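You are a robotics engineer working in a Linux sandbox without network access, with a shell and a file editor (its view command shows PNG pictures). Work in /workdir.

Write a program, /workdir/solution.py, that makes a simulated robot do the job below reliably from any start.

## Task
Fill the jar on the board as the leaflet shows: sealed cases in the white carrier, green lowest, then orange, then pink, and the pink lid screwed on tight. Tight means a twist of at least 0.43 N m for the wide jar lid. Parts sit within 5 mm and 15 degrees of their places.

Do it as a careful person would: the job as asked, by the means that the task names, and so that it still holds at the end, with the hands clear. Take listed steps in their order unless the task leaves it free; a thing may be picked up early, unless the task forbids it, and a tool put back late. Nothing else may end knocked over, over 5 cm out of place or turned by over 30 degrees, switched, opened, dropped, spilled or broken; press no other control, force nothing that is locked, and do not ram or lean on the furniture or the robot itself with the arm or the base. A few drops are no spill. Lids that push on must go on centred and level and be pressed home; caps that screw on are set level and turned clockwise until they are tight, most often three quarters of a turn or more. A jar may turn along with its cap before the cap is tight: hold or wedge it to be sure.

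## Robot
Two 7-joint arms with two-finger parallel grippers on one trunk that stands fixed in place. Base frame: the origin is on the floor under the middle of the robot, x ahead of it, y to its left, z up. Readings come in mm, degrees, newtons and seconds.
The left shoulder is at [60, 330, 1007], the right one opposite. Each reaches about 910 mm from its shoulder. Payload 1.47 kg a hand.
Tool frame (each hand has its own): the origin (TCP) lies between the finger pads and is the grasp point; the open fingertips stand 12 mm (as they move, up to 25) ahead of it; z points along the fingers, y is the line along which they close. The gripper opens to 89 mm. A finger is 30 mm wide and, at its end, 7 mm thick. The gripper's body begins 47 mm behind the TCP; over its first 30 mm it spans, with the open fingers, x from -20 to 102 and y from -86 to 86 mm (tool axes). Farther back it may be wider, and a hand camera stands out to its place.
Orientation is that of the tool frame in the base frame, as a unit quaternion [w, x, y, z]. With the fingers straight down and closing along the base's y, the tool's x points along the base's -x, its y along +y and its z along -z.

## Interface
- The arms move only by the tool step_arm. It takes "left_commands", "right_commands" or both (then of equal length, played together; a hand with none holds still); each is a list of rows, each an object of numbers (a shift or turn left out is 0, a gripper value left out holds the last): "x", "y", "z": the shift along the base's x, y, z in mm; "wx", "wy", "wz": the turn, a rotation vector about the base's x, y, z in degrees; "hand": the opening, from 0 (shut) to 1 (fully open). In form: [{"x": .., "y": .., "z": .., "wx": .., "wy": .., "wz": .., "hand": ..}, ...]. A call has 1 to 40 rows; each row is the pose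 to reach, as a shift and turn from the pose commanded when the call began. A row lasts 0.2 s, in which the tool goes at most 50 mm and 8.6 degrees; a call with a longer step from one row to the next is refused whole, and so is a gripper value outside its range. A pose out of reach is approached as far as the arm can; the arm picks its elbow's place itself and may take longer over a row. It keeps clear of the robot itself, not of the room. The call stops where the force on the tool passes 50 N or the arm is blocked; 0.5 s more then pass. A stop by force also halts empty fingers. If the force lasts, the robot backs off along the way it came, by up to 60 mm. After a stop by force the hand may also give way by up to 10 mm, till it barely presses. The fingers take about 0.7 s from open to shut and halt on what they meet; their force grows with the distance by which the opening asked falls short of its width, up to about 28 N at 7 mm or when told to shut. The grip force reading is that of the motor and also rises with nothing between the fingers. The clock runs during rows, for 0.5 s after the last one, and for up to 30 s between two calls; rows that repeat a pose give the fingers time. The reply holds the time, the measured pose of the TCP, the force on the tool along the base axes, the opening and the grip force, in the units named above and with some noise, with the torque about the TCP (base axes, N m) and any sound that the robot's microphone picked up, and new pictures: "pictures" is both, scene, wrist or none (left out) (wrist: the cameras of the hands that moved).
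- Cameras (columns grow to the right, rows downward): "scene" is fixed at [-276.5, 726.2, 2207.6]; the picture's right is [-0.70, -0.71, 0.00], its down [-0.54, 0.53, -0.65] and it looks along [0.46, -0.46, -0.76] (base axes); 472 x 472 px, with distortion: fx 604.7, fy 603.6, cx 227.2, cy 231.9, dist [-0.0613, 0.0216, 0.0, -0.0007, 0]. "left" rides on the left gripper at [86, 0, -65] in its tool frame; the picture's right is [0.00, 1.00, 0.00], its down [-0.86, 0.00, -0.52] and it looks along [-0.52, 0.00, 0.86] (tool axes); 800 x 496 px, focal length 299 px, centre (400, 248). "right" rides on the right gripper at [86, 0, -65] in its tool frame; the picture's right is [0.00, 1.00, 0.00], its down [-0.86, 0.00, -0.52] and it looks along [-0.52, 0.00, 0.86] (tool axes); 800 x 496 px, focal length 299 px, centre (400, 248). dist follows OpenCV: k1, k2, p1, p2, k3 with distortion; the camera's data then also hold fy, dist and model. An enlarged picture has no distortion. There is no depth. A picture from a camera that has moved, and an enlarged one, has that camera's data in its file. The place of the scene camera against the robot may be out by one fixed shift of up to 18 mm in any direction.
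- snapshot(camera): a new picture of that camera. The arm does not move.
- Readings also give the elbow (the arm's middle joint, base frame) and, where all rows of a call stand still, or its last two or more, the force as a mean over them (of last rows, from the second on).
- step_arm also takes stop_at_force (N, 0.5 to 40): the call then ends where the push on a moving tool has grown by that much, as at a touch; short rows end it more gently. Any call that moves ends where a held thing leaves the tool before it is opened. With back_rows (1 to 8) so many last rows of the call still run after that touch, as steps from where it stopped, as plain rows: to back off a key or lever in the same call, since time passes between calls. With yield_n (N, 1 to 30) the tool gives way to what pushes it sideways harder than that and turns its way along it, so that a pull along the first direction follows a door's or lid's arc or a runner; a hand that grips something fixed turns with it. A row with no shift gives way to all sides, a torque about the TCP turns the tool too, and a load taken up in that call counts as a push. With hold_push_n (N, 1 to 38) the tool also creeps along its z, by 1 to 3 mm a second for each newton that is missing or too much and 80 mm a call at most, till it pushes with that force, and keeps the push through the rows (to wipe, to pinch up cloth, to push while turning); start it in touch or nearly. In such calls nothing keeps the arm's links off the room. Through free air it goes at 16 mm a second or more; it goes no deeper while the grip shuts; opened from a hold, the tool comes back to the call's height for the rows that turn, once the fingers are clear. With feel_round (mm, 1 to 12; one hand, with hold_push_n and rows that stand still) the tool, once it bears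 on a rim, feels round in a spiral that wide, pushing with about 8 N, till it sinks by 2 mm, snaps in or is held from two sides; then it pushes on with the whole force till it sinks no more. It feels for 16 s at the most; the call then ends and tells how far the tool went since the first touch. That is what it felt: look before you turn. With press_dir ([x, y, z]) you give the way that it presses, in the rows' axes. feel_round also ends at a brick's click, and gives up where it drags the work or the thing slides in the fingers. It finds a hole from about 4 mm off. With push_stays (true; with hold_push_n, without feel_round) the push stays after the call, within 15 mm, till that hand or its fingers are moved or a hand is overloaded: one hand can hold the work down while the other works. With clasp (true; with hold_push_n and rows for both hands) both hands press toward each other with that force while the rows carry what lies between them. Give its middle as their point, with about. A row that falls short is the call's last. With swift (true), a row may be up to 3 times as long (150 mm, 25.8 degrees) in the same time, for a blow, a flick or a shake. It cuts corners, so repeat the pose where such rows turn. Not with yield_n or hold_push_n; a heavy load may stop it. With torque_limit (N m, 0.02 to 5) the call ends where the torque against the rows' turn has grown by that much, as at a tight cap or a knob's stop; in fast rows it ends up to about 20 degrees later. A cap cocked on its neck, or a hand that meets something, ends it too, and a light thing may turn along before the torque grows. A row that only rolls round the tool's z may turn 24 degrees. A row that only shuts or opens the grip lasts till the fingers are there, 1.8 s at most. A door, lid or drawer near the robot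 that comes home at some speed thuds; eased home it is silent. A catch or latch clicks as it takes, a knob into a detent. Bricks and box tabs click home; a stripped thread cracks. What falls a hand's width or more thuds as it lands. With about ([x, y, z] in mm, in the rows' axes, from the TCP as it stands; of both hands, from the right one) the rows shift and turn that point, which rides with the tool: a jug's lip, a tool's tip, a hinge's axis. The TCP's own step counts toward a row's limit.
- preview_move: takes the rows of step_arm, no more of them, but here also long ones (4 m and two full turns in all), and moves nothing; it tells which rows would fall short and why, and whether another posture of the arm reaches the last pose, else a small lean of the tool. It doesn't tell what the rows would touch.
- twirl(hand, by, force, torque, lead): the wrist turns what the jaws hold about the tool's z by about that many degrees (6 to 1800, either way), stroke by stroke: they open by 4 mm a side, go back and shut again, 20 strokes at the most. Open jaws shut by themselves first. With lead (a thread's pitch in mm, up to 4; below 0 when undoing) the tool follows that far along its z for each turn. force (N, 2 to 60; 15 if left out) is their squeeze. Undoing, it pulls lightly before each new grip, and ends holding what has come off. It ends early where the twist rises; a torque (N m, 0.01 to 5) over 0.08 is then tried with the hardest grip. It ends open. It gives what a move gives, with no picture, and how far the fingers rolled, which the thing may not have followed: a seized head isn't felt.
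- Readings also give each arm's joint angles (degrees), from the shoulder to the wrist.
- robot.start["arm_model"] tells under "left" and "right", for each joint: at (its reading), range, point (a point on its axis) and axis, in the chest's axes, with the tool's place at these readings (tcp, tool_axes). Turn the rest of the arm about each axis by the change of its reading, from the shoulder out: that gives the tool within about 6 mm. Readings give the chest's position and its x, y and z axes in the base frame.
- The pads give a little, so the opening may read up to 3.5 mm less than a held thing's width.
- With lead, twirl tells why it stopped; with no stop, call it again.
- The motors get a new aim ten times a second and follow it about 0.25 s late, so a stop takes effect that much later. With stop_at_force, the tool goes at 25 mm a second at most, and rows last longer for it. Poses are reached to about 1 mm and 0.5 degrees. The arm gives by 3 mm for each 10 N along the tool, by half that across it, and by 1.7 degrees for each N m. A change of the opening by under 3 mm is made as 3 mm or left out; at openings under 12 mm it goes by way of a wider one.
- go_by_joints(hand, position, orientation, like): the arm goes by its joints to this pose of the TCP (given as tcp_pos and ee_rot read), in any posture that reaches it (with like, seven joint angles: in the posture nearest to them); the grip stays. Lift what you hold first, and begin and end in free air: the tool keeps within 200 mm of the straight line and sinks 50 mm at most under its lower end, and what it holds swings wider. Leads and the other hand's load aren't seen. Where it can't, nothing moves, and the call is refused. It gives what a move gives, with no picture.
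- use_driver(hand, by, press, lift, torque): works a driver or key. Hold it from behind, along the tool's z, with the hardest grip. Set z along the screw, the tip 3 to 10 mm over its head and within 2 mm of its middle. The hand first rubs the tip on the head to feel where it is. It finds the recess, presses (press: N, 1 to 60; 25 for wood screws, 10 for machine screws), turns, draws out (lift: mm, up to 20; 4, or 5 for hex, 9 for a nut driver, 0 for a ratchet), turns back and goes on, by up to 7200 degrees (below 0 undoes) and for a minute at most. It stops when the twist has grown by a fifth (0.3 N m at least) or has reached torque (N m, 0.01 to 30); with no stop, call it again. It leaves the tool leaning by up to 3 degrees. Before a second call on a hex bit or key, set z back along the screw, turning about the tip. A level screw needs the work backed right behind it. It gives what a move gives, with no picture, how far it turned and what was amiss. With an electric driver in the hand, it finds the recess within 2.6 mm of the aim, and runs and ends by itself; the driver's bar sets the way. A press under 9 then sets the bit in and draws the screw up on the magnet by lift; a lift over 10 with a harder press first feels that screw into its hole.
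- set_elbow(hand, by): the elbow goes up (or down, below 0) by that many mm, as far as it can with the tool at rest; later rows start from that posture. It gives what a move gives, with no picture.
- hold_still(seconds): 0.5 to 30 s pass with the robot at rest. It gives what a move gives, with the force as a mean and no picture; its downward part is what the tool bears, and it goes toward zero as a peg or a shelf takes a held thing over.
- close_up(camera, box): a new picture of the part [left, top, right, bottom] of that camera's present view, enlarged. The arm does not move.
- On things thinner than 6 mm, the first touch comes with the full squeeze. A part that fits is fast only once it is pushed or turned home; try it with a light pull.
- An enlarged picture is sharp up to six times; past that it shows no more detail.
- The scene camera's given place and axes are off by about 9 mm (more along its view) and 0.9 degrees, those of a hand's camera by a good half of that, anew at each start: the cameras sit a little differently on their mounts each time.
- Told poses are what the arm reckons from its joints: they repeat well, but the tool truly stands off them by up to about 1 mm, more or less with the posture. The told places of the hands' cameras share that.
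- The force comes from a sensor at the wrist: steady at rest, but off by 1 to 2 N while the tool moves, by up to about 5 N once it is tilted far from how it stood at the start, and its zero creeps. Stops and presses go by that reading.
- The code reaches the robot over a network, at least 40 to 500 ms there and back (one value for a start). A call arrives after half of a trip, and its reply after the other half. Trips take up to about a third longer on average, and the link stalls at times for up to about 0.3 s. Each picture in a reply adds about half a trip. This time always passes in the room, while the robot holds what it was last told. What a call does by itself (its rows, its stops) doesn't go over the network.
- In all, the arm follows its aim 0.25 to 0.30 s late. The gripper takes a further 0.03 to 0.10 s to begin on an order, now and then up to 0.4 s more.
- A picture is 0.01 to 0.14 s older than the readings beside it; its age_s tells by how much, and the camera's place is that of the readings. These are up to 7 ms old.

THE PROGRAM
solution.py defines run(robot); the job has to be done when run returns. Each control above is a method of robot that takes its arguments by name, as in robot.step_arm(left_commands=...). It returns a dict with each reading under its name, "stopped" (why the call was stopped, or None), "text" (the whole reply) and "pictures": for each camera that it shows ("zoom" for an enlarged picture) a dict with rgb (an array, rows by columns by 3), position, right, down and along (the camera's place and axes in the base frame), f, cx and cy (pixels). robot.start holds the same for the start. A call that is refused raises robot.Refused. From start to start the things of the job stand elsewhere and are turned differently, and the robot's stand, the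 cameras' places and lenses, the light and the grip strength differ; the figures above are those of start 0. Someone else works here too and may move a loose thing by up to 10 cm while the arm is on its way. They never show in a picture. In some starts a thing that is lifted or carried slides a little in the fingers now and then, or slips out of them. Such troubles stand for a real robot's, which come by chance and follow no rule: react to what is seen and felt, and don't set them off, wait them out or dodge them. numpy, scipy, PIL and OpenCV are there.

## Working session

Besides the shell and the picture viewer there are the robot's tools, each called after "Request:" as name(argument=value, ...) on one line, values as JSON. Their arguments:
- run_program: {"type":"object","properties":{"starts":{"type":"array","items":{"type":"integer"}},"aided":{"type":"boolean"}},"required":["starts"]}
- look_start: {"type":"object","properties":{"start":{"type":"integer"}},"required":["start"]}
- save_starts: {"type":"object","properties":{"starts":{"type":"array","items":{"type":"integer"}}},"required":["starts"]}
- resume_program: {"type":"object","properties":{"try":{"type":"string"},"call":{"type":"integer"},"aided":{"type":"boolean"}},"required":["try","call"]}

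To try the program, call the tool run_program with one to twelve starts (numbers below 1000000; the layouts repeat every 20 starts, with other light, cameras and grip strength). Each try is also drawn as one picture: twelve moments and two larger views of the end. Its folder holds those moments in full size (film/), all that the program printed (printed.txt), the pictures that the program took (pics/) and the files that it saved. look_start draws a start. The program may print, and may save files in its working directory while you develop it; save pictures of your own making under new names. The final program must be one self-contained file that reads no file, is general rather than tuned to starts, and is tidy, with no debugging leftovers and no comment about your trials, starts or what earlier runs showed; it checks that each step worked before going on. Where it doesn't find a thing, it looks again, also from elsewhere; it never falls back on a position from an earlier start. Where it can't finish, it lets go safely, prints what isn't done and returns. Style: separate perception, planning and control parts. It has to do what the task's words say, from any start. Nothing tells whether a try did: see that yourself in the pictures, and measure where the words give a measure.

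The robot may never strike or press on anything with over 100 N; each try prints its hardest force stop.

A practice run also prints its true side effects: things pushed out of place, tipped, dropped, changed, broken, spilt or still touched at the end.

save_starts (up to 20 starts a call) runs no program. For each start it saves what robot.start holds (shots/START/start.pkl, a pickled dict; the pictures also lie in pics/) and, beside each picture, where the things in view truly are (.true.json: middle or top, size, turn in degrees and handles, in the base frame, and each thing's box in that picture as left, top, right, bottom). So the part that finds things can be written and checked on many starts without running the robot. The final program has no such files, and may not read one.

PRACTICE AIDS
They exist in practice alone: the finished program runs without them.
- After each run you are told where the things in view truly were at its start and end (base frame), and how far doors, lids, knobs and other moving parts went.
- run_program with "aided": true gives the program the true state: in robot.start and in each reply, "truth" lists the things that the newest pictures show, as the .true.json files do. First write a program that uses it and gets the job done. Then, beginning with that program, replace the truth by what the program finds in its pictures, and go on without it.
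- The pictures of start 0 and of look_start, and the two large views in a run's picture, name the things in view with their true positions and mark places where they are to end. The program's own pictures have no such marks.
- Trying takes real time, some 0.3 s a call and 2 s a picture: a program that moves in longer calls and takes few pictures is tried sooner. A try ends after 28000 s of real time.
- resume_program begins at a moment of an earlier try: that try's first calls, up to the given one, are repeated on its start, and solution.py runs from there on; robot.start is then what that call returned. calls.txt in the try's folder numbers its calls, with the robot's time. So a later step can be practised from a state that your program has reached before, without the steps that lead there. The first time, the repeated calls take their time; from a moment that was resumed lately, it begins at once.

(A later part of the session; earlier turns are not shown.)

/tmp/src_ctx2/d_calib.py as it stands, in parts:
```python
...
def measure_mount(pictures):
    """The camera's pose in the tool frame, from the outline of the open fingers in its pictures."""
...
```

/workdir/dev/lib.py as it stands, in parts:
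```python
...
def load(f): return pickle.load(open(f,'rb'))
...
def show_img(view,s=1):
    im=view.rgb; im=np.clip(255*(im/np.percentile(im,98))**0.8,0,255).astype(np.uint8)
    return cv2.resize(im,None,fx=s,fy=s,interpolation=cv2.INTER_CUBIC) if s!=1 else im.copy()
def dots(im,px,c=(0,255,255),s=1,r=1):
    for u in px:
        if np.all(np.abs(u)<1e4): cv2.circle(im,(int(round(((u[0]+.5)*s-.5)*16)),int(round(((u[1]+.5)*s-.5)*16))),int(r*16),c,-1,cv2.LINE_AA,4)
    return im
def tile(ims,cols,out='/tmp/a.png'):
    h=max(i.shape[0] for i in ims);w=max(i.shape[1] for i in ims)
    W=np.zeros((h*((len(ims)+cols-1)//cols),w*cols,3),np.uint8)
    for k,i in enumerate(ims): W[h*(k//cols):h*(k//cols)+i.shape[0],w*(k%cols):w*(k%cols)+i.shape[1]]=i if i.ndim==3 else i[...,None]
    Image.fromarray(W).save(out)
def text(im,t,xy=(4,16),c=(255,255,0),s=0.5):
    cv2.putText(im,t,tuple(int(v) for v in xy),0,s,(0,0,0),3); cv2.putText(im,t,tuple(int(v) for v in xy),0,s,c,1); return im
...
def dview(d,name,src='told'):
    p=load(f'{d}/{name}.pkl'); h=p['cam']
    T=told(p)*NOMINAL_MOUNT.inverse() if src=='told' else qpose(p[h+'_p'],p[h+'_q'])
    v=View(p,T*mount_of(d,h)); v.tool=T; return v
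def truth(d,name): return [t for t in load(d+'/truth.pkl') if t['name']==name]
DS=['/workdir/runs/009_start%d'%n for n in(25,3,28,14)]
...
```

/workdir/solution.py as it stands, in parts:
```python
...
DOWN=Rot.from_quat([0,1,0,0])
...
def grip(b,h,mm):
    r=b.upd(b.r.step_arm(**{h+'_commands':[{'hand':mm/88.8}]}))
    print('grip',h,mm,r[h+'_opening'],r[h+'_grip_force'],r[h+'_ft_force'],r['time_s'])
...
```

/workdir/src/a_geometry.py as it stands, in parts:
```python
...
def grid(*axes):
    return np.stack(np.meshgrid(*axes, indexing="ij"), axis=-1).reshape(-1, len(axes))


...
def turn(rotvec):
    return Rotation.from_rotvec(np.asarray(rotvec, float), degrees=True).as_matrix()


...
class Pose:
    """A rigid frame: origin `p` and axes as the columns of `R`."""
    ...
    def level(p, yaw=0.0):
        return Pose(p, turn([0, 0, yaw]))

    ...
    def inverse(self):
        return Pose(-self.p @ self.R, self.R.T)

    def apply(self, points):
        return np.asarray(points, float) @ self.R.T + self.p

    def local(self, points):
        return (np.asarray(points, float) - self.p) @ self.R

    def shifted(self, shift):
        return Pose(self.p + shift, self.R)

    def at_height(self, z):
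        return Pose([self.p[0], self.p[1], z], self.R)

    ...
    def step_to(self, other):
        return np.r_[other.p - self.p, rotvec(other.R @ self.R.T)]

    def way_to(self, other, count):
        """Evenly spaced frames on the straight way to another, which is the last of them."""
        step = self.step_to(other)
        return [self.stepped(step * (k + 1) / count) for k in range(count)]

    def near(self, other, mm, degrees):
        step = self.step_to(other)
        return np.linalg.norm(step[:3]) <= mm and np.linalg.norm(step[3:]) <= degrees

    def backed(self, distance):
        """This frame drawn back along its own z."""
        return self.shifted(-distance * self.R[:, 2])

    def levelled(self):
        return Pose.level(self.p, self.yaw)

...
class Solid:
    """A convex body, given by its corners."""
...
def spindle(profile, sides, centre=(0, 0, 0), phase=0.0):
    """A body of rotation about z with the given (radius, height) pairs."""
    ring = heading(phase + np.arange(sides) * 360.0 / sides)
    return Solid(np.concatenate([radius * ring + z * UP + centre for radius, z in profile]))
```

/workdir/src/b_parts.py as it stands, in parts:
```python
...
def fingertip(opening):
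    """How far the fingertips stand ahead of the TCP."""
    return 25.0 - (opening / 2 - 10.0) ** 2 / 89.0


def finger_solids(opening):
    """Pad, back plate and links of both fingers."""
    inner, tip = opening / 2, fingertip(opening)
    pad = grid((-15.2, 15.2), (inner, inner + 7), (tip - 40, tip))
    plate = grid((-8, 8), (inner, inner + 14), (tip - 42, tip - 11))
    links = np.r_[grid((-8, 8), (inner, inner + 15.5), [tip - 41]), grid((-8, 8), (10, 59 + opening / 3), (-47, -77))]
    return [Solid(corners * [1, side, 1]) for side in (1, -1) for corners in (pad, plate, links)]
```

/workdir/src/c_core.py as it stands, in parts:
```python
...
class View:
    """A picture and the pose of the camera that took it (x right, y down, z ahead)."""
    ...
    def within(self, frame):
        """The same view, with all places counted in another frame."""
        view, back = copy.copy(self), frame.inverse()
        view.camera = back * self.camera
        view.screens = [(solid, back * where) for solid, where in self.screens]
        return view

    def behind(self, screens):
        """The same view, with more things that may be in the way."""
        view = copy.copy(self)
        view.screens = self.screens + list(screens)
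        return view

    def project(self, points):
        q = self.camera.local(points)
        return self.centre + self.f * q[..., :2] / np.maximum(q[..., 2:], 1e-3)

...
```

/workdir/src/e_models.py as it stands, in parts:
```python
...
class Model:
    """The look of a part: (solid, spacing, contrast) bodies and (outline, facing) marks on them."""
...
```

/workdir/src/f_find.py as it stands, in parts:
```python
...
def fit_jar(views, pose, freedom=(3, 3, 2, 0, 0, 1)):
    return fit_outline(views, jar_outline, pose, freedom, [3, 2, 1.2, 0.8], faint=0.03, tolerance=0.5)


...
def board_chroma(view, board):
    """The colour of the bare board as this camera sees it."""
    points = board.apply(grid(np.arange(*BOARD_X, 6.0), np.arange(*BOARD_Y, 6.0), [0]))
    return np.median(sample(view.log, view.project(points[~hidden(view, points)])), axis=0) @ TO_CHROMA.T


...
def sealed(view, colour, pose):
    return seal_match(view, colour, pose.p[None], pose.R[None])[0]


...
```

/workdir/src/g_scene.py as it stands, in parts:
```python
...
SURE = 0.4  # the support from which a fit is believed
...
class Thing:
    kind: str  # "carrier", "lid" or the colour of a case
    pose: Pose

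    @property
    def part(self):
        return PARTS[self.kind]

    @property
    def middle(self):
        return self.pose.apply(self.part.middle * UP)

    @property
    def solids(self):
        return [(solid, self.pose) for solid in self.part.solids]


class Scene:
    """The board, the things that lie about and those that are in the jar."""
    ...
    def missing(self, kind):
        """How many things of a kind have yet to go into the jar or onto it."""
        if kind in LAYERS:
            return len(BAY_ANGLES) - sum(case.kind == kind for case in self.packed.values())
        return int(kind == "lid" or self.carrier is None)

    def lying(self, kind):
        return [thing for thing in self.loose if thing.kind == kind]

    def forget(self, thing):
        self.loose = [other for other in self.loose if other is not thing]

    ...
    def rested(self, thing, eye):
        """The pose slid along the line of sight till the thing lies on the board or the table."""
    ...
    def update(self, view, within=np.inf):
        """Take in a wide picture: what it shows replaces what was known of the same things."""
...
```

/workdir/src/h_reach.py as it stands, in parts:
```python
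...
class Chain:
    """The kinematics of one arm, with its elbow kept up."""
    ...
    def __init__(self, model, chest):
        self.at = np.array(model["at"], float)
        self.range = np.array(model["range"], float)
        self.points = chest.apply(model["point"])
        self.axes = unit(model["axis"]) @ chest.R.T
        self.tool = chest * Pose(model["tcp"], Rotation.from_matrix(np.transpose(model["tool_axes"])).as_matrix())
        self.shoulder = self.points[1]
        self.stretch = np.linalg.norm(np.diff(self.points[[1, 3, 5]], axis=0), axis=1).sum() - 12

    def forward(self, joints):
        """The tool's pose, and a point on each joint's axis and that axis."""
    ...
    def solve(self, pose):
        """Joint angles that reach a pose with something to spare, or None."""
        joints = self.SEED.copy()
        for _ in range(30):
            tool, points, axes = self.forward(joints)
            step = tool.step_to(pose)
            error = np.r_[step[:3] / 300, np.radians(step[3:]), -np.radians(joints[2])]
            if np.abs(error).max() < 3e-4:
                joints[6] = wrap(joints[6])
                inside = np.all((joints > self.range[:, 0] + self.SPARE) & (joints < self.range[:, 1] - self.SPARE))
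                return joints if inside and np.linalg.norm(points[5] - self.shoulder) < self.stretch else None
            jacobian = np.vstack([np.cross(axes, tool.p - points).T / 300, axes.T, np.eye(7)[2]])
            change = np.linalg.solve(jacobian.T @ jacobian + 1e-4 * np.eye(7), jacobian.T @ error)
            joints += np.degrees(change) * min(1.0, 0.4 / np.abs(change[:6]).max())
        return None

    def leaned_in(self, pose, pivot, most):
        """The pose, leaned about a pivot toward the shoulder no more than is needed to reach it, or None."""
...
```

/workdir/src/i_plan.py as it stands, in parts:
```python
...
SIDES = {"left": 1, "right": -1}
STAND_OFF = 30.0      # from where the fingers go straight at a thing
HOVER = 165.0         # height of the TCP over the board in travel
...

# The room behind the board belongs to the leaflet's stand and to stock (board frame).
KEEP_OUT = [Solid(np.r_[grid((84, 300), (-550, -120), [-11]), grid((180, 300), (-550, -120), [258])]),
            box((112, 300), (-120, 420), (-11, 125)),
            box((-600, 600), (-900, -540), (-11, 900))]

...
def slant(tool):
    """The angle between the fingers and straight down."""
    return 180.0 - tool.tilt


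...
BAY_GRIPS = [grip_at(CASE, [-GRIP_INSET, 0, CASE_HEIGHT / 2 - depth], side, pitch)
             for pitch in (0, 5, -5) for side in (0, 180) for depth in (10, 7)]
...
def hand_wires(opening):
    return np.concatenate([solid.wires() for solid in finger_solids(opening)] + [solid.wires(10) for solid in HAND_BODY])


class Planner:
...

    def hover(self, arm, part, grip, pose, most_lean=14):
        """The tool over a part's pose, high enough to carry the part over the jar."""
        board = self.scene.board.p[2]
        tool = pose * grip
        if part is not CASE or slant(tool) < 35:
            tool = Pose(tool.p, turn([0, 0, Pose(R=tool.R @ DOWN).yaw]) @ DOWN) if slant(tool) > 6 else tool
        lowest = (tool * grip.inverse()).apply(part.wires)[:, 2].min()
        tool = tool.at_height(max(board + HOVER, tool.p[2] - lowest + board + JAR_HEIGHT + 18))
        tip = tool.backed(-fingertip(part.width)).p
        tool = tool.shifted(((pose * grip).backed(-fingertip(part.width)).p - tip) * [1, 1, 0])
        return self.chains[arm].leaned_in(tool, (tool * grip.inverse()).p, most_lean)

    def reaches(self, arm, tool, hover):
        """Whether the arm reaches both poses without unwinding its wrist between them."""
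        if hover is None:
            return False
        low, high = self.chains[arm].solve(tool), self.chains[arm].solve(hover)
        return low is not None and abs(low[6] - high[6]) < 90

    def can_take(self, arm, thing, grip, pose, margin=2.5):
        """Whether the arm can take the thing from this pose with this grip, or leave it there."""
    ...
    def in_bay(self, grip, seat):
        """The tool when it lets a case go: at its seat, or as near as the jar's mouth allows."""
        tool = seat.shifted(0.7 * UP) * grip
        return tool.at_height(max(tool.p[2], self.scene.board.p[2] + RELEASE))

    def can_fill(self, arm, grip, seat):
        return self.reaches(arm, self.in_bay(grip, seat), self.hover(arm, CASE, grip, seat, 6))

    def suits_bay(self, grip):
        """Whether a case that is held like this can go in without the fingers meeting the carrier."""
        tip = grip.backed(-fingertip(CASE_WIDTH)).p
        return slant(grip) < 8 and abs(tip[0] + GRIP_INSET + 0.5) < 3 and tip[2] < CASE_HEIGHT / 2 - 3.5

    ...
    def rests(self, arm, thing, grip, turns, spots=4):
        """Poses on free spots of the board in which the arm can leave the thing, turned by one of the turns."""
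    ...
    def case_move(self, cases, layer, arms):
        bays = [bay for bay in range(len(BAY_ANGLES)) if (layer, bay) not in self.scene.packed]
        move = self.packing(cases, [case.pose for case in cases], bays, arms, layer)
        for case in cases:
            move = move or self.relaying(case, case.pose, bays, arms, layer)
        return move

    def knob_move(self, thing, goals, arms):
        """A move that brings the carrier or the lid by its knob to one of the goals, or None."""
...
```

```bash
cd /workdir; python3 - <<'E'
exec(open('dev/lib.py').read())
ims=[]
for d in DS[:3]:
    J=truth(d,'wide jar')[0]['centre']
    for nm in('left_s1','right_s1'):
        v=dview(d,nm); im=show_img(v)
        B=Pose([J[0],J[1],761.])
        for x in range(100,301,50):
            for y in range(-150,501,50):
                u=v.project(B.apply([x,y,-11])); dots(im,[u],r=2)
                if x==100 and y%100==0: text(im,str(y),u,s=.4)
        ims.append(im)
tile(ims,2)
E
```

```text
(no output)
```

View /tmp/a.png

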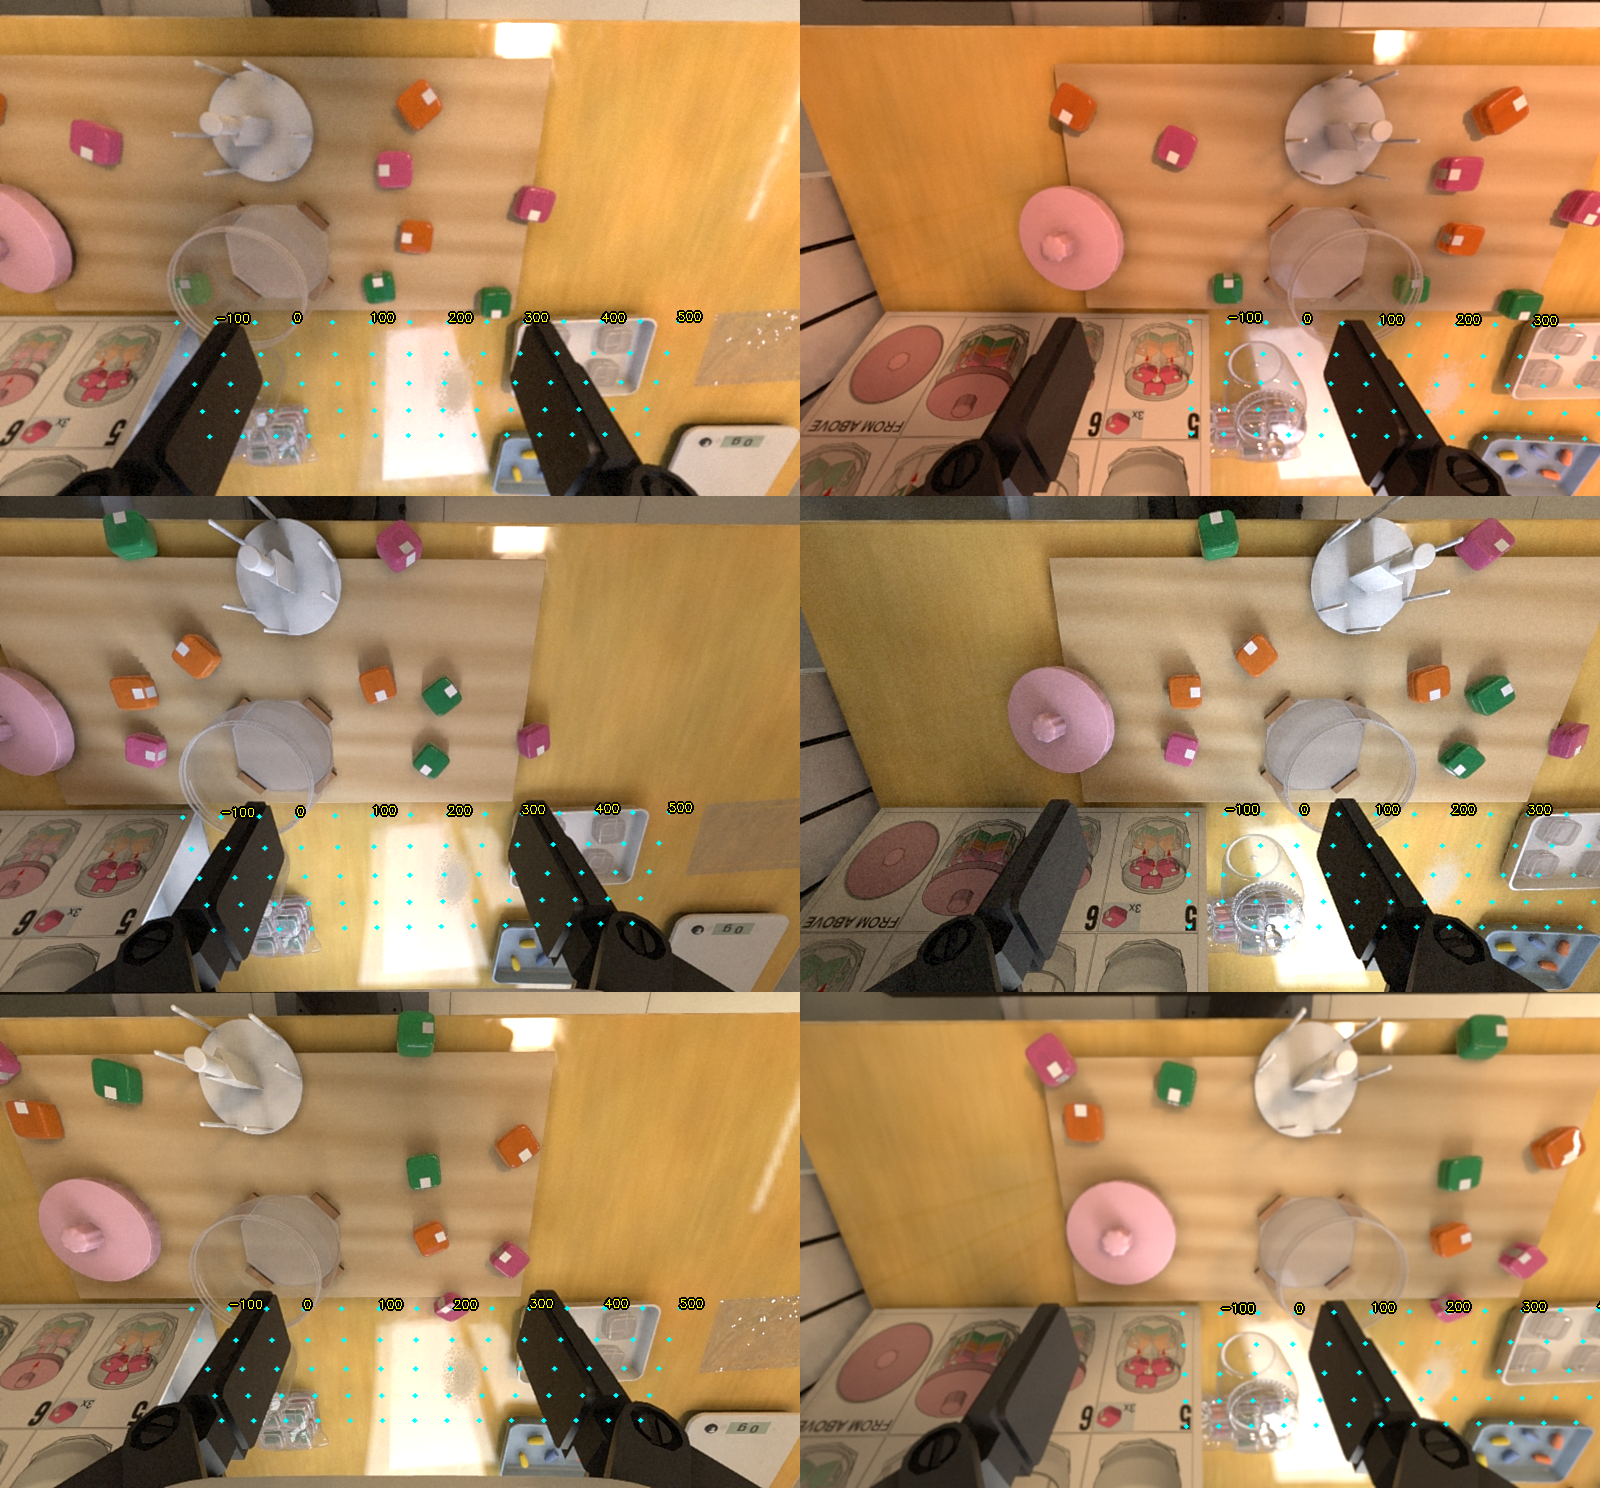

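```bash
cd /workdir; python3 - <<'E'
def sub(f,a,b):
    s=open(f).read(); assert a in s,(f,a); open(f,'w').write(s.replace(a,b,1))
f='src/i_plan.py'
sub(f,'''# The room behind the board belongs to the leaflet's stand and to stock (board frame).
KEEP_OUT = [Solid(np.r_[grid((84, 300), (-550, -120), [-11]), grid((180, 300), (-550, -120), [258])]),
            box((112, 300), (-120, 420), (-11, 125)),
''','''# The fittings of the workplace, in the board's frame: leaflet stand, stock jar, tray and wall.
KEEP_OUT = [Solid(np.r_[grid((85, 300), (-550, -122), [-11]), grid((182, 300), (-550, -122), [257])]),
            spindle([(46, -11), (46, 122)], 16, (168, -58, 0)),
            box((88, 215), (268, 445), (-11, 7)),
''')
E
(python3 dev/plantest.py 0 1 2 3 4 5 6 7 8 9 > /tmp/p1.txt 2>&1 &  python3 dev/plantest.py 10 11 12 13 14 15 16 17 18 19 > /tmp/p2.txt 2>&1; wait); cat /tmp/p1.txt /tmp/p2.txt
```

```text
0 [637.  10.] 9 9.3s car:r | g:r2b0 | g:l0b1 | g:l2b2 | o:l0b0 | o:l0b1 | o:lS0 | o:l2b2 | p:l0b0 | p:l2b1 | p:l2b2 | lid:r
1 [587. -40.] 9 14.0s car:r | g:r0b0 | g:r0b1 | g:l0b2 | o:l0b0 | o:l0b1 | o:lS15 | o:l2b2 | p:l0b0 | p:l0b1 | p:l1b2 | lid:r
2 [437. -40.] 9 6.3s car:r | g:r0b0 | g:l1b1 | g:lS0 | g:l2b2 | o:l0b0 | o:l2b2 | o:lS0 | o:r2b1 | p:r0b0 | p:r0b1 | p:l0b2 | lid:r
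3 [487.  60.] 9 3.4s car:r | g:r0b0 | g:r0b1 | g:l0b2 | o:l0b0 | o:l0b1 | o:lS0 | o:l2b2 | p:l0b0 | p:l1b1 | p:r1b2 | lid:r
4 [487.  10.] 9 3.2s car:r | g:r0b0 | g:r0b1 | g:l0b2 | o:l0b0 | o:l0b1 | o:l0b2 | p:l0b0 | p:l0b1 | p:l1b2 | lid:l
5 [437.  60.] 9 4.0s car:r | g:r0b0 | g:l0b1 | g:l0b2 | o:l0b0 | o:l0b1 | o:l2b2 | p:l0b0 | p:l0b1 | p:l0b2 | lid:l
6 [487.  10.] 9 5.5s car:r | g:r1b0 | g:l0b1 | g:l0b2 | o:l0b0 | o:l0b1 | o:l8b2 L5 | p:l0b0 | p:l0b1 | p:lS0 | p:l2b2 | lid:l
7 [487.  60.] 9 5.6s car:r | g:r3b0 | g:l0b1 | g:l0b2 | o:l0b0 | o:l0b1 | o:l0b2 | p:l0b0 | p:l0b1 | p:l0b2 | lid:l
8 [437.  10.] 9 2.5s car:r | g:r0b0 | g:r0b1 | g:l0b2 | o:l0b0 | o:l0b1 | o:l3b2 | p:l0b0 | p:l0b1 | p:l0b2 | lid:l
9 [437. -40.] 9 3.4s car:r | g:r0b0 | g:r0b1 | g:r1b2 | o:r0b0 | o:r0b1 | o:r1b2 | p:r0b0 | p:r1b1 | p:lS30 | p:l0b2 | lid:l
10 [487.  10.] 9 3.5s car:r | g:r0b0 | g:r0b1 | g:l0b2 | o:l0b0 | o:l0b1 | o:l1b2 | p:l0b0 | p:r0b1 | p:rS0 | p:r2b2 | lid:r
11 [687. -40.] 9 54.2s car:r L4 | g:r0b0 | g:r1b1 L2 | g:lS0 | g:r5b2 L5 | o:l0b0 L4 | o:lS0 | o:r5b1 L5 | o:lS15 | o:r5b2 L5 | p:r0b0 | p:r2b1 L2 | p:lS0 | p:r4b2 L5 | lid:r L2
12 [487.  10.] 9 2.4s car:r | g:r0b0 | g:r0b1 | g:r2b2 | o:r0b0 | o:r0b1 | o:r2b2 | p:r0b0 | p:r0b1 | p:l0b2 | lid:l
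13 [537. -40.] 9 7.0s car:r | g:r0b0 | g:r0b1 | g:r1b2 | o:r0b0 | o:r0b1 | o:l2b2 | p:l2b0 | p:r0b1 | p:l3b2 | lid:r
14 [437.  60.] 9 4.5s car:r | g:r0b0 | g:r2b1 | g:l0b2 | o:l0b0 | o:l11b1 L5 | o:rS30 | o:r0b2 | p:r0b0 | p:r1b1 | p:l0b2 | lid:l
15 [637.  10.] 9 20.3s car:r | g:l0b0 | g:l0b1 | g:lS30 | g:l2b2 | o:l0b0 | o:r4b1 L5 | o:rS0 | o:l2b2 | p:l0b0 | p:l0b1 | p:l1b2 | lid:r
16 [437. -40.] 9 3.1s car:r | g:r0b0 | g:r0b1 | g:l1b2 | o:l0b0 | o:l2b2 | o:lS0 | o:r2b1 | p:r0b0 | p:r0b1 | p:r0b2 | lid:r
17 [487.  60.] 9 5.4s car:r | g:r0b0 | g:l0b1 | g:l0b2 | o:l0b0 | o:l0b1 | o:l0b2 | p:l0b0 | p:l0b1 | p:l2b2 | lid:r
18 [487.  60.] 9 3.4s car:r | g:r0b0 | g:l0b1 | g:l1b2 | o:l0b0 | o:l0b1 | o:l0b2 | p:l0b0 | p:l0b1 | p:l1b2 | lid:l
19 [437. -90.] 9 2.5s car:r | g:r0b0 | g:r0b1 | g:r8b2 L5 | o:r0b0 | o:r2b1 | o:l3b2 | p:l0b0 | p:l2b2 | p:r0b1 | lid:r
```

```bash
cd /workdir; python3 - <<'E'
def sub(f,a,b):
    s=open(f).read(); assert a in s,(f,a); open(f,'w').write(s.replace(a,b,1))
f='src/h_reach.py'
sub(f,'''axis=1).sum() - 12
''','''axis=1).sum() - 12
        self.wrist = self.tool.local(self.points[5])
''')
sub(f,'''        joints = self.SEED.copy()
''','''        shoulder = pose.local(self.shoulder)
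        nearest = np.hypot(np.hypot(*shoulder[:2]) - np.hypot(*self.wrist[:2]), shoulder[2] - self.wrist[2])
        if nearest > self.stretch:
            return None
        joints = self.SEED.copy()
''')
f='src/i_plan.py'
s=open(f).read()
a=s.index('    def hover('); b=s.index('    def reaches(')
s=s[:a]+'''    def hover(self, arm, part, grip, pose, most_lean=14):
        """The upright tool over a part's pose, high enough to carry the part over the jar, or None."""
        tool, hang = pose * grip, grip.local(part.wires)[:, 2].max()
        upright = Pose(tool.backed(-fingertip(part.width)).p, Pose(R=tool.R @ DOWN).levelled().R @ DOWN)
        upright = upright.at_height(self.scene.board.p[2] + max(HOVER, JAR_HEIGHT + 18 + hang))
        return self.chains[arm].leaned_in(upright, upright.backed(-hang).p, most_lean)

'''+s[b:]
s=s.replace('self.hover(arm, CASE, grip, seat, 6))','self.hover(arm, CASE, grip, seat, 10))')
open(f,'w').write(s)
E
cat > src/j_control.py <<'E'
# =====================================================================================
# Control
# =====================================================================================


class Trouble(Exception):
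    """A step did not go as planned; the message says how."""


class Arm:
    """One arm with its gripper, its camera and what it holds."""

    ROW_KEYS = ("x", "y", "z", "wx", "wy", "wz")

    def __init__(self, robot, name):
        self.robot, self.name = robot, name
        lens = robot.start["pictures"][name]
        self.lens = lens["f"], np.array([lens["cx"], lens["cy"]]), np.array(lens["rgb"].shape[1::-1])
        self.mount, self.finger_pictures = NOMINAL_MOUNT, []
        self.board_chroma = (0.25, -0.32)
        self.held = self.grip = None  # the thing in the fingers, and the tool's pose in its frame
        self.read(robot.start)
        self.aim = self.pose  # the pose last commanded, from which rows count

    def read(self, reply):
        w, x, y, z = reply[self.name + "_ee_rot"]
        self.pose = Pose(reply[self.name + "_tcp_pos"], Rotation.from_quat([x, y, z, w]).as_matrix())
        self.joints = np.array(reply[self.name + "_joint angles"], float)
        self.opening = float(reply[self.name + "_opening"])

    def command(self, control, goal, **arguments):
        """Make one call that should end at the goal; returns its reply."""
        try:
            reply = getattr(self.robot, control)(**arguments)
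        except self.robot.Refused as refusal:
            raise Trouble(f"the {self.name} arm refused a move: {refusal}") from None
        self.read(reply)
        self.aim = goal if goal and not reply["stopped"] and self.pose.near(goal, 3, 2) else self.pose
        if self.held:
            self.held.pose = self.pose * self.grip.inverse()
            if self.opening < self.held.part.width - 6:
                lost, self.held = self.held, None
                raise Trouble(f"the {lost.name} slipped out of the fingers")
        return reply

    def arrive(self, goal):
        if not self.pose.near(goal, 5, 3):
            raise Trouble(f"the {self.name} arm was stopped short of its goal")

    def swing(self, goal, joints):
        """Go by the joints through free air."""
        x, y, z, w = Rotation.from_matrix(goal.R).as_quat().tolist()
        self.command("go_by_joints", goal, hand=self.name, position=goal.p.tolist(), orientation=[w, x, y, z],
                     like=joints.tolist())
        self.arrive(goal)

    def rows(self, poses, stride):
        rows, here = [], self.aim
        for pose in poses:
            step = here.step_to(pose)
            count = int(max(np.linalg.norm(step[:3]) / stride, np.linalg.norm(step[3:]) / 6.0)) + 1
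            rows += [dict(zip(self.ROW_KEYS, self.aim.step_to(at).tolist())) for at in here.way_to(pose, count)]
            here = pose
        return {self.name + "_commands": rows}

    def glide(self, *poses):
        """Go straight from pose to pose."""
        self.command("step_arm", poses[-1], **self.rows(poses, 28.0))
        self.arrive(poses[-1])

    def feel(self, goal, force):
        """Go slowly toward a goal till something pushes back; returns how far short of it that was."""
        self.command("step_arm", goal, stop_at_force=force, **self.rows([goal], 5.0))
        return float(np.linalg.norm(self.pose.p - goal.p))

    def set_opening(self, opening):
        if abs(opening - self.opening) > 2:
            self.command("step_arm", self.aim, **{self.name + "_commands": [{"hand": opening / FULL_OPENING}]})

    def seize(self, thing, grip):
        self.set_opening(max(thing.part.width - 11, 0))
        if abs(self.opening - thing.part.width) > 3:
            raise Trouble(f"the fingers did not close on the {thing.name}")
        self.held, self.grip = thing, grip

    def release(self, opening):
        thing, self.held = self.held, None
        self.set_opening(opening)
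        return thing

    def view(self, picture):
        told = Pose(picture["position"], Rotation.from_matrix(np.c_[picture["right"], picture["down"],
                                                                     picture["along"]]).as_matrix())
        self.pose = told * NOMINAL_MOUNT.inverse()
        screens = [(solid, self.pose) for solid in finger_solids(self.opening)]
        return View(picture, self.pose * self.mount, screens, self.board_chroma)

    def look(self):
        """The camera's whole view. With the fingers wide open, it also tells where the camera sits."""
        picture = self.robot.snapshot(camera=self.name)["pictures"][self.name]
        if self.opening > FULL_OPENING - 0.5 and len(self.finger_pictures) < 3:
            fit = measure_mount(self.finger_pictures + [picture])
            if fit.support > 0.6:
                self.mount = fit.pose
                self.finger_pictures.append(picture)
        return self.view(picture)

    def look_at(self, point, radius):
        """An enlarged view of a ball about a point."""
        focal, centre, size = self.lens
        q = (self.pose * self.mount).local(point)
        half = size / size[1] * np.clip(radius * focal * np.linalg.norm(q) / q[2] ** 2, size[1] / 12, size[1] / 2)
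        middle = np.clip(centre + focal * q[:2] / q[2], half, size - half)
        reply = self.robot.close_up(camera=self.name, box=np.r_[middle - half, middle + half].tolist())
        return self.view(reply["pictures"]["zoom"])
E
cat > src/k_job.py <<'E'
# =====================================================================================
# The job
# =====================================================================================

FIRST_LOOKOUTS = [(330, 170, 1100), (450, 170, 1130), (400, 280, 1080)]  # for the left arm; mirrored for the right
LOOKOUTS = [("left", (-50, 130), 0), ("right", (-50, -130), 0),          # arm, place over the board, yaw
            ("right", (-90, -250), -70), ("left", (-90, 250), 70), ("left", (-20, 60), 130), ("right", (-60, -60), -130)]
TRIES = 6


class Job:
    def __init__(self, robot):
        start = robot.start
        chest = Pose(start["chest position"], np.transpose(start["chest axes"]))
        self.chains = {name: Chain(start["arm_model"][name], chest) for name in SIDES}
        self.arms = {name: Arm(robot, name) for name in SIDES}
        self.arm = self.arms["right"]  # the one at work; the other is parked
        self.scene = self.planner = None

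    # ---- Getting about ---------------------------------------------------------------

    def travel(self, arm, goal):
        points = hand_wires(round(arm.opening))
        if arm.held:
            points = np.r_[points, arm.grip.local(arm.held.part.wires)]
        route = goal and self.planner.route(arm.name, arm.joints, goal, points)
        if not route:
            raise Trouble(f"the {arm.name} arm has no free way")
        for pose, joints in route:
            arm.swing(pose, joints)

    def park(self, arm):
        side = SIDES[arm.name]
        goal = Pose([280, 390 * side, 1280], turn([0, 0, 25 * side]) @ DOWN)
        if not arm.aim.near(goal, 10, 10):
            self.travel(arm, goal)

    def use(self, name):
        for arm in self.arms.values():
            if arm.name != name:
                self.park(arm)
        self.arm = self.arms[name]
        return self.arm

    def arm_order(self):
        return sorted(SIDES, key=lambda name: name != self.arm.name)

    def rise(self):
        """Go straight up to the height of travel."""
        arm, height = self.arm, self.scene.board.p[2] + HOVER
        if arm.aim.p[2] < height - 5:
            clear = arm.aim.backed(STAND_OFF)
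            top = clear.at_height(max(height, clear.p[2]))
            arm.glide(clear, self.chains[arm.name].leaned_in(top, top.p, 14) or top)

    # ---- Looking ---------------------------------------------------------------------

    def find_board(self):
        for place in FIRST_LOOKOUTS:
            for arm in sorted(self.arms.values(), key=lambda arm: abs(arm.pose.p[1])):
                goal = Pose(np.multiply(place, [1, SIDES[arm.name], 1]), DOWN)
                arm.swing(goal, self.chains[arm.name].solve(goal))
                arm.set_opening(FULL_OPENING)
            fit = find_board([arm.look() for arm in self.arms.values()])
            if fit.support > 0.25:
                self.scene = Scene(fit.pose)
                self.planner = Planner(self.scene, self.chains)
                return
        raise Trouble("the board with the jar was not found")

    def look_out(self, name, place, yaw):
        arm = self.use(name)
        goal = Pose(self.scene.board.apply([*place, 250]), turn([0, 0, yaw]) @ DOWN @ turn([0, 12, 0]))
        self.travel(arm, self.chains[name].leaned_in(goal, goal.p, 24))
        arm.set_opening(FULL_OPENING)
        view = arm.look()
        view.board_chroma = arm.board_chroma = board_chroma(view, self.scene.board)
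        return view

    def survey(self):
        """Find the jar closely, from two sides, and all that lies about."""
        wide, close = [], []
        for lookout in LOOKOUTS[:2]:
            wide.append(self.look_out(*lookout))
            close.append(self.arm.look_at(self.scene.board.apply(45 * UP), 95))
        fit = fit_jar(close, fit_jar(wide, self.scene.board, (5, 5, 5, 0, 0, 1)).pose)
        if fit.support < 0.25:
            raise Trouble("the jar was not seen clearly")
        self.scene.board = fit.pose
        for view in wide:
            self.scene.update(view)

    def search(self, kind):
        """The loose things of a kind; where none is known, they are looked for from place after place."""
        for lookout in LOOKOUTS:
            if not self.scene.lying(kind):
                self.scene.update(self.look_out(*lookout))
                self.scene.margin = 150.0
        if not self.scene.lying(kind):
            raise Trouble(f"no {Thing(kind, None).name} was found")
        return sorted(self.scene.lying(kind), key=lambda thing: np.linalg.norm(thing.pose.p - self.arm.pose.p))

    def gauge_grip(self, view):
        """See how the thing sits in the fingers."""
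        arm = self.arm
        fit = MODELS[arm.held.kind].fit([view.within(arm.pose)], arm.grip.inverse(), (3, 0.7, 3, 2, 6, 2),
                                        (4, 2.5, 1.8, 1.2, 0.8))
        if fit.support < SURE:
            raise Trouble(f"the {arm.held.name} is not seen where it should be in the fingers")
        arm.grip, arm.held.pose = fit.pose.inverse(), arm.pose * fit.pose

    def gauge_jar(self, view):
        fit = fit_jar([view], self.scene.board, (3, 3, 1, 0, 0, 1))
        if fit.support < 0.25:
            raise Trouble("the jar is not seen where it was")
        self.scene.board = fit.pose

    def gauge_carrier(self, view):
        carrier = self.scene.carrier
        view = view.behind(pair for case in self.scene.packed.values() for pair in case.solids)
        fit = CARRIER_MODEL.fit([view], carrier.pose, (2.5, 2.5, 0.7, 0, 0, 4))
        if fit.support < 0.3:
            raise Trouble("the carrier is not seen where it was")
        carrier.pose = fit.pose

    # ---- Taking and leaving ----------------------------------------------------------

    def approach(self, kind, plan):
        """Hover over a thing of this kind that is seen to be there; returns the move planned for it."""
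        things = self.search(kind)
        for looks in range(4):
            move = plan(things)
            if move is None:
                for thing in things:
                    self.scene.forget(thing)
                raise Trouble(f"no way was found to take the {things[0].name}")
            thing, arm = move.thing, self.use(move.arm)
            hover = self.planner.hover(arm.name, thing.part, move.grip, thing.pose)
            if looks and arm.aim.near(hover, 30, 25):
                return move, hover
            self.travel(arm, hover)
            arm.set_opening(thing.part.opening)
            self.scene.forget(thing)
            self.scene.update(arm.look(), within=260)
            things = self.search(kind)[:1]
        raise Trouble(f"the {things[0].name} is not seen in the same place twice")

    def take(self, kind, plan):
        """Pick up a thing of this kind; returns the move planned for it."""
        move, hover = self.approach(kind, plan)
        arm, thing, way = self.arm, move.thing, [hover]
        try:
            for _ in range(3):
                arm.glide(*way, (thing.pose * move.grip).backed(STAND_OFF))
                fit = MODELS[kind].fit([arm.look_at(thing.middle, thing.part.radius + 8)], thing.pose, (3, 3, 3, 6, 6, 5))
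                if fit.support < SURE:
                    raise Trouble(f"the {thing.name} is no longer where it was seen")
                believed, thing.pose, way = thing.pose, fit.pose.levelled() if fit.pose.tilt < 3.5 else fit.pose, []
                if not self.planner.can_take(arm.name, thing, move.grip, thing.pose, 1.0):
                    raise Trouble(f"the {thing.name} lies otherwise than it seemed")
                if thing.pose.near(believed, 3.5, 6):
                    break
            tool = thing.pose * move.grip
            arm.glide(tool.backed(STAND_OFF - 12))
            if arm.feel(tool, 6) > 2.5:
                raise Trouble(f"the fingers met something on their way to the {thing.name}")
            arm.seize(thing, move.grip)
        finally:
            self.scene.forget(thing)
        arm.glide(tool.backed(STAND_OFF), self.planner.hover(arm.name, thing.part, move.grip, thing.pose))
        return move

    def bring(self, goal):
        """Carry the held thing till it hovers over a pose."""
        hover = self.planner.hover(self.arm.name, self.arm.held.part, self.arm.grip, goal)
        self.travel(self.arm, hover)
        return hover

    def lay_down(self, rest):
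        """Leave the held thing on the board, where it will rest in this pose."""
        arm = self.arm
        hover, tool = self.bring(rest), rest * arm.grip
        arm.glide(tool.backed(STAND_OFF), tool.shifted(10 * UP))
        arm.feel(tool.shifted(-1.5 * UP), 3)
        self.scene.loose.insert(0, arm.release(arm.held.part.opening))
        arm.glide(arm.aim.backed(STAND_OFF), hover)

    def recover(self):
        """After trouble, end with an empty hand clear of everything."""
        arm = self.arm
        if not arm.held and arm.opening < CASE_WIDTH + 2:
            arm.set_opening(min(arm.opening + 5, CASE_WIDTH + 4.5))
        self.rise()
        if arm.held:
            rest = next(self.planner.rests(arm.name, arm.held, arm.grip, [np.eye(3)], 12), None)
            if rest is None:
                raise Trouble(f"there is no room to put the {arm.held.name} down")
            self.lay_down(rest)

    # ---- The steps -------------------------------------------------------------------

    def place_carrier(self):
        seats = [CARRIER_SEAT * Pose.level([0, 0, 0], angle) for angle in BAY_ANGLES]
        move = self.take("carrier", lambda things: self.planner.knob_move(
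            things[0], [self.scene.board * seat for seat in seats], self.arm_order()))
        arm, seat = self.arm, self.scene.board.inverse() * move.goal
        hover = self.bring(move.goal)
        view = arm.look_at(self.scene.board.apply(90 * UP), 100)
        self.gauge_grip(view)
        self.gauge_jar(view.behind(arm.held.solids))
        tool = self.scene.board * seat * arm.grip
        arm.glide(self.planner.hover(arm.name, CARRIER, arm.grip, self.scene.board * seat).shifted(-10 * UP))
        if arm.feel(tool.shifted(-1.5 * UP), 4) > 6:
            raise Trouble("the carrier did not go down into the jar")
        self.scene.carrier = arm.release(CARRIER.opening)
        self.scene.carrier.pose = self.scene.board * seat
        arm.glide(hover.at_height(self.scene.board.p[2] + HOVER))
        self.gauge_carrier(arm.look_at(self.scene.carrier.middle, 72))
        if not self.scene.carrier.pose.near(self.scene.board * seat, 4.5, 10):
            raise Trouble("the carrier does not stand as it should")

    def pack_case(self, layer):
        colour, scene, planner = LAYERS[layer], self.scene, self.planner
        for _ in range(4):
            move = self.take(colour, lambda cases: planner.case_move(cases, layer, self.arm_order()))
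            if move.bay is not None:
                break
            self.lay_down(move.goal)
        else:
            raise Trouble(f"the {colour} case could not be laid so that it can be packed")
        arm = self.arm
        hover = self.bring(move.goal)
        view = arm.look_at(scene.carrier.pose.apply(55 * UP), 66)
        self.gauge_grip(view)
        if not planner.suits_bay(arm.grip):
            raise Trouble(f"the {colour} case has shifted in the fingers")
        self.gauge_carrier(view.behind(arm.held.solids))
        seat = scene.seat(layer, move.bay)
        tool = planner.in_bay(arm.grip, seat)
        mouth = seat.at_height(scene.board.p[2] + JAR_HEIGHT + CASE_HEIGHT / 2 + 3) * arm.grip
        arm.glide(mouth)
        if arm.feel(tool, 4) > 5:
            raise Trouble(f"the {colour} case did not go down its bay")
        case = arm.release(CASE_WIDTH + 4.5)
        arm.glide(mouth, hover)
        view = arm.look_at(scene.carrier.middle, 66)
        others = scene.carrier.solids + [pair for other in scene.packed.values() for pair in other.solids
                                         if other.kind == colour]
        fit = MODELS[colour].fit([view.behind(others)], seat, (2, 2, 2, 4, 4, 4))
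        case.pose, scene.packed[layer, move.bay] = fit.pose, case
        if fit.support < 0.3 or not fit.pose.near(seat, 4.5, 12):
            print(f"a {colour} case does not seem to sit in its place")

    def close_jar(self):
        scene = self.scene
        move = self.take("lid", lambda things: self.planner.knob_move(
            things[0], [scene.board * Pose.level((JAR_HEIGHT - 10) * UP, yaw) for yaw in range(0, 360, 30)],
            self.arm_order()))
        arm, seat = self.arm, scene.board.inverse() * move.goal
        hover = self.bring(move.goal)
        view = arm.look_at(scene.board.apply(90 * UP), 100)
        self.gauge_grip(view)
        self.gauge_jar(view.behind(arm.held.solids))
        tool = scene.board * seat * arm.grip
        arm.glide(tool.shifted(14 * UP))
        arm.feel(tool.shifted(-8 * UP), 5)

    def persist(self, step, *arguments):
        for tries_left in reversed(range(TRIES)):
            try:
                return step(*arguments)
            except Trouble as trouble:
                if not tries_left:
                    raise
                print(f"Trying again: {trouble}.")
                self.recover()

    def run(self):
        self.find_board()
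        self.persist(self.survey)
        self.persist(self.place_carrier)
        for layer, colour in enumerate(LAYERS):
            while self.scene.missing(colour):
                self.persist(self.pack_case, layer)
        self.persist(self.close_jar)


def run(robot):
    job = Job(robot)
    try:
        job.run()
    except Trouble as trouble:
        print(f"Not done: {trouble}.")
E
python3 - <<'E'
def sub(f,a,b):
    s=open(f).read(); assert a in s,(f,a); open(f,'w').write(s.replace(a,b,1))
sub('/workdir/src/g_scene.py','''    @property
    def part(self):''','''    @property
    def name(self):
        return self.kind + " case" * (self.kind in LAYERS)

    @property
    def part(self):''')
E
cat > dev/debug.py <<'E'


# ---------------- development layer (not part of the final program) ----------------
import pickle as _pk, time as _time, os as _os, traceback as _tb
np.set_printoptions(suppress=True, precision=1, linewidth=200)
_LOG=[None]; _N=[0]; _T=[0.0]; _JOB=[None]
def _log(*a):
    if _LOG[0] is None: _LOG[0]=open('log.txt','w')
    print('[%3d %5.1f]'%(_N[0],_T[0]),*a,file=_LOG[0],flush=True)
def _ps(p): return '%s yaw %.1f tilt %.1f'%(p.p,p.yaw,p.tilt)
def _strip(r):
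    r=dict(r)
    if r.get('pictures'): r['pictures']={k:{a:(b if a!='rgb' else cv2.imencode('.png',b)[1]) for a,b in p.items()} for k,p in r['pictures'].items()}
    return r
class _Proxy:
    def __init__(s,robot,start):
        s._r=robot; s.start=start; s.Refused=robot.Refused; s._f=open('replies.pkl','wb'); _pk.dump(('start',{},_strip(start)),s._f)
    def __getattr__(s,name):
        fn=getattr(s._r,name)
        def call(**kw):
            _N[0]+=1
            try: r=fn(**kw)
            except s.Refused as e:
                _log('REFUSED',name,e); _pk.dump((name,kw,str(e)),s._f); s._f.flush(); raise
            _T[0]=r.get('time_s',_T[0]) or _T[0]
            _pk.dump((name,kw,_strip(r)),s._f); s._f.flush()
            return r
        return call
_cmd=Arm.command
def _command(self,control,goal,**kw):
    class R:
        Refused=self.robot.Refused
    box={}; rob=self.robot
    def f(**k): box['r']=getattr(rob,control)(**k); return box['r']
    r_=R(); setattr(r_,control,f); self.robot=r_
    try: return _cmd(self,control,goal,**kw)
    finally:
        self.robot=rob
        if 'r' in box:
            r=box['r']; n=self.name; t=r['text']
            extra=t[t.index('chest axes'):].split('\n',1)[1:] if 'chest axes' in t else []
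            e=goal.step_to(self.pose) if goal else np.zeros(6)
            _log(n[0],control[:4],'touch' if 'stop_at_force' in kw else '',self.pose.p,'err',e,'open',self.opening,'F',r[n+'_ft_force'],'T',r[n+'_ft_torque'],'j7 %.0f'%self.joints[6],r['stopped'] or '',' '.join(extra).strip() if control!='twirl' else t)
Arm.command=_command
_view=Arm.view
def _v(self,picture):
    before=self.pose; v=_view(self,picture); _log('   view',self.name[0],'f %.0f'%v.f,'pose drift',before.step_to(self.pose)); return v
Arm.view=_v
_fit=Model.fit; _depth=[0]
def _f(self,views,pose,freedom,*a):
    fit=_fit(self,views,pose,freedom,*a)
    if not _depth[0]: _log('   fit',[k for k,m in MODELS.items() if m is self],'sup %.2f'%fit.support,_ps(fit.pose),'moved',pose.step_to(fit.pose))
    return fit
Model.fit=_f
_spot=Scene.spot
def _s(self,view,kind,within):
    _depth[0]+=1
    try: fits=_spot(self,view,kind,within)
    finally: _depth[0]-=1
    for f in fits:
        if f.support>0: _log('   spot',kind,'sup %.2f'%f.support,_ps(f.pose),'rested',self.rested(Thing(kind,f.pose),view.camera.p).p,'seal %.2f'%sealed(view,kind,f.pose) if kind in LAYERS else '')
    return fits
Scene.spot=_s
def _wrapfit(name):
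    fn=globals()[name]
    def g(*a,**k):
        fit=fn(*a,**k); _log('  ',name,'sup %.2f'%fit.support,_ps(fit.pose if name!='measure_mount' else NOMINAL_MOUNT.inverse()*fit.pose)); return fit
    globals()[name]=g
for _n in('fit_jar','find_board','measure_mount'): _wrapfit(_n)
def _wrapplan(name):
    fn=getattr(Planner,name)
    def g(self,*a):
        t=_time.time(); m=fn(self,*a)
        _log('   plan',name,'%.1fs'%(_time.time()-t),m and (m.arm,m.thing.kind,_ps(m.thing.pose),'grip',BAY_GRIPS.index(m.grip) if m.grip in BAY_GRIPS else 'slant %.0f'%slant(m.grip),'bay',m.bay,'goal',_ps(m.goal)))
        return m
    setattr(Planner,name,g)
for _n in('case_move','knob_move'): _wrapplan(_n)
_print=print
def print(*a,**k):
    if 'file' not in k: _log('PRINT',*a); a=('[%d]'%_N[0],)+a
    _print(*a,**k)
def _dumpable(o):
    if isinstance(o,Pose): return ('Pose',o.p,o.R)
    if isinstance(o,Thing): return ('Thing',o.kind,_dumpable(o.pose))
    if isinstance(o,list): return [_dumpable(x) for x in o]
    if isinstance(o,dict): return {k:_dumpable(x) for k,x in o.items()}
    return o
def _undump(o):
    if isinstance(o,tuple) and len(o)==3 and isinstance(o[0],str) and o[0]=='Pose': return Pose(o[1],o[2])
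    if isinstance(o,tuple) and len(o)==3 and isinstance(o[0],str) and o[0]=='Thing': return Thing(o[1],_undump(o[2]))
    if isinstance(o,list): return [_undump(x) for x in o]
    if isinstance(o,dict): return {k:_undump(x) for k,x in o.items()}
    return o
def _checkpoint(job):
    if job.scene is None: return
    st=dict(scene=_dumpable(vars(job.scene)),arm=job.arm.name,start=_strip(job.arm.robot.start),
            arms={n:_dumpable({k:(v if k!='finger_pictures' else [0,0,0]) for k,v in vars(a).items() if k!='robot'}) for n,a in job.arms.items()})
    _os.makedirs('ck',exist_ok=True); _pk.dump(st,open('ck/%d.pkl'%_N[0],'wb'))
def _unstrip(r):
    r=dict(r)
    if r.get('pictures'): r['pictures']={k:{a:(b if a!='rgb' else cv2.imdecode(b,-1)) for a,b in p.items()} for k,p in r['pictures'].items()}
    return r
def _restore(robot,path):
    st=_pk.load(open(path,'rb')); px=_Proxy(robot,_unstrip(st['start'])); job=Job(px)
    job.scene=Scene(None); vars(job.scene).update(_undump(st['scene'])); job.planner=Planner(job.scene,job.chains)
    for n,a in st['arms'].items(): vars(job.arms[n]).update(_undump(a))
    job.arm=job.arms[st['arm']]; _N[0]=int(_os.path.basename(path)[:-4])
    return job
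def _wrapstep(name):
    fn=getattr(Job,name)
    def g(self,*a,**k):
        _checkpoint(self); _log('=====',name,*[x for x in a if isinstance(x,(int,str))])
        try: return fn(self,*a,**k)
        finally: _checkpoint(self)
    setattr(Job,name,g)
for _n in('survey','place_carrier','pack_case','close_jar','recover'): _wrapstep(_n)
_run=run
def run(robot):
    t0=_time.time()
    try:
        if 'RESUME' in globals(): RESUME(robot)
        else: _run(_Proxy(robot,robot.start))
    except Exception:
        _log(_tb.format_exc()); _print(_tb.format_exc()[-600:])
    _print('calls',_N[0],'robot s',_T[0],'real s %.0f'%(_time.time()-t0))
E
cat > build.sh <<'E'
#!/bin/bash
# usage: build.sh [final | extra.py]
cd /workdir
python3 - "$@" <<'P'
import sys,glob
s='\n\n\n'.join(open(f).read().strip('\n') for f in sorted(glob.glob('src/*.py')))+'\n'
if sys.argv[1:]!=['final']:
    s+=open('dev/debug.py').read()
    for f in sys.argv[1:]: s+='\n'+open(f).read()
open('solution.py','w').write(s); compile(s,'solution.py','exec'); print(len(s.splitlines()),'lines')
P
E
chmod +x build.sh; ./build.sh; time python3 -c "import solution"; python3 dev/plantest.py 11 15 5; python3 - <<'E'
import pickle,numpy as np
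p=pickle.load(open('/workdir/runs/009_start25/jar0.pkl','rb')); print({k:v for k,v in p.items() if k not in('rgb','truth')})
E
```

```text
1644 lines
11 [687. -40.] 9 11.4s car:r L4 | g:r0b0 | g:r1b1 L2 | g:lS0 | g:r5b2 L4 | o:l0b0 L4 | o:lS0 | o:r5b1 L2 | o:lS15 | o:r5b2 L4 | p:r0b0 | p:r2b1 L2 | p:lS0 | p:r4b2 L4 | lid:r L2
15 [637.  10.] 9 6.0s car:r | g:l0b0 | g:l0b1 | g:lS30 | g:l2b2 | o:l0b0 | o:r4b1 | o:rS0 | o:l2b2 | p:l0b0 | p:l0b1 | p:l1b2 | lid:r
5 [437.  60.] 9 2.0s car:r | g:r0b0 | g:l0b1 | g:l0b2 | o:l0b0 | o:l0b1 | o:l2b2 | p:l0b0 | p:l0b1 | p:l0b2 | lid:l
{'position': array([351.6,  59.7, 994.2]), 'right': array([ 1.e-03,  1.e+00, -2.e-04]), 'down': array([ 8.564e-01, -8.000e-04,  5.163e-01]), 'along': array([ 5.163e-01, -7.000e-04, -8.564e-01]), 'f': 590.0, 'cx': 400.4, 'cy': 315.0, 'age_s': 0.047, 'left_p': [300.1, 349.7, 1099.9], 'left_q': [0.001, -0.215, 0.977, 0.001], 'left_open': 88.4, 'right_p': [437.4, 59.9, 929.7], 'right_q': [0.0, 0.001, 1.0, 0.001], 'right_open': 88.7, 'cam': 'right'}
real	0m1.640s
user	0m1.251s
sys	0m0.232s
```

```bash
cd /workdir; sed -i 's/self.opening > FULL_OPENING - 0.5/self.opening > FULL_OPENING - 1.5/' src/j_control.py; ./build.sh
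```

```text
1644 lines
```

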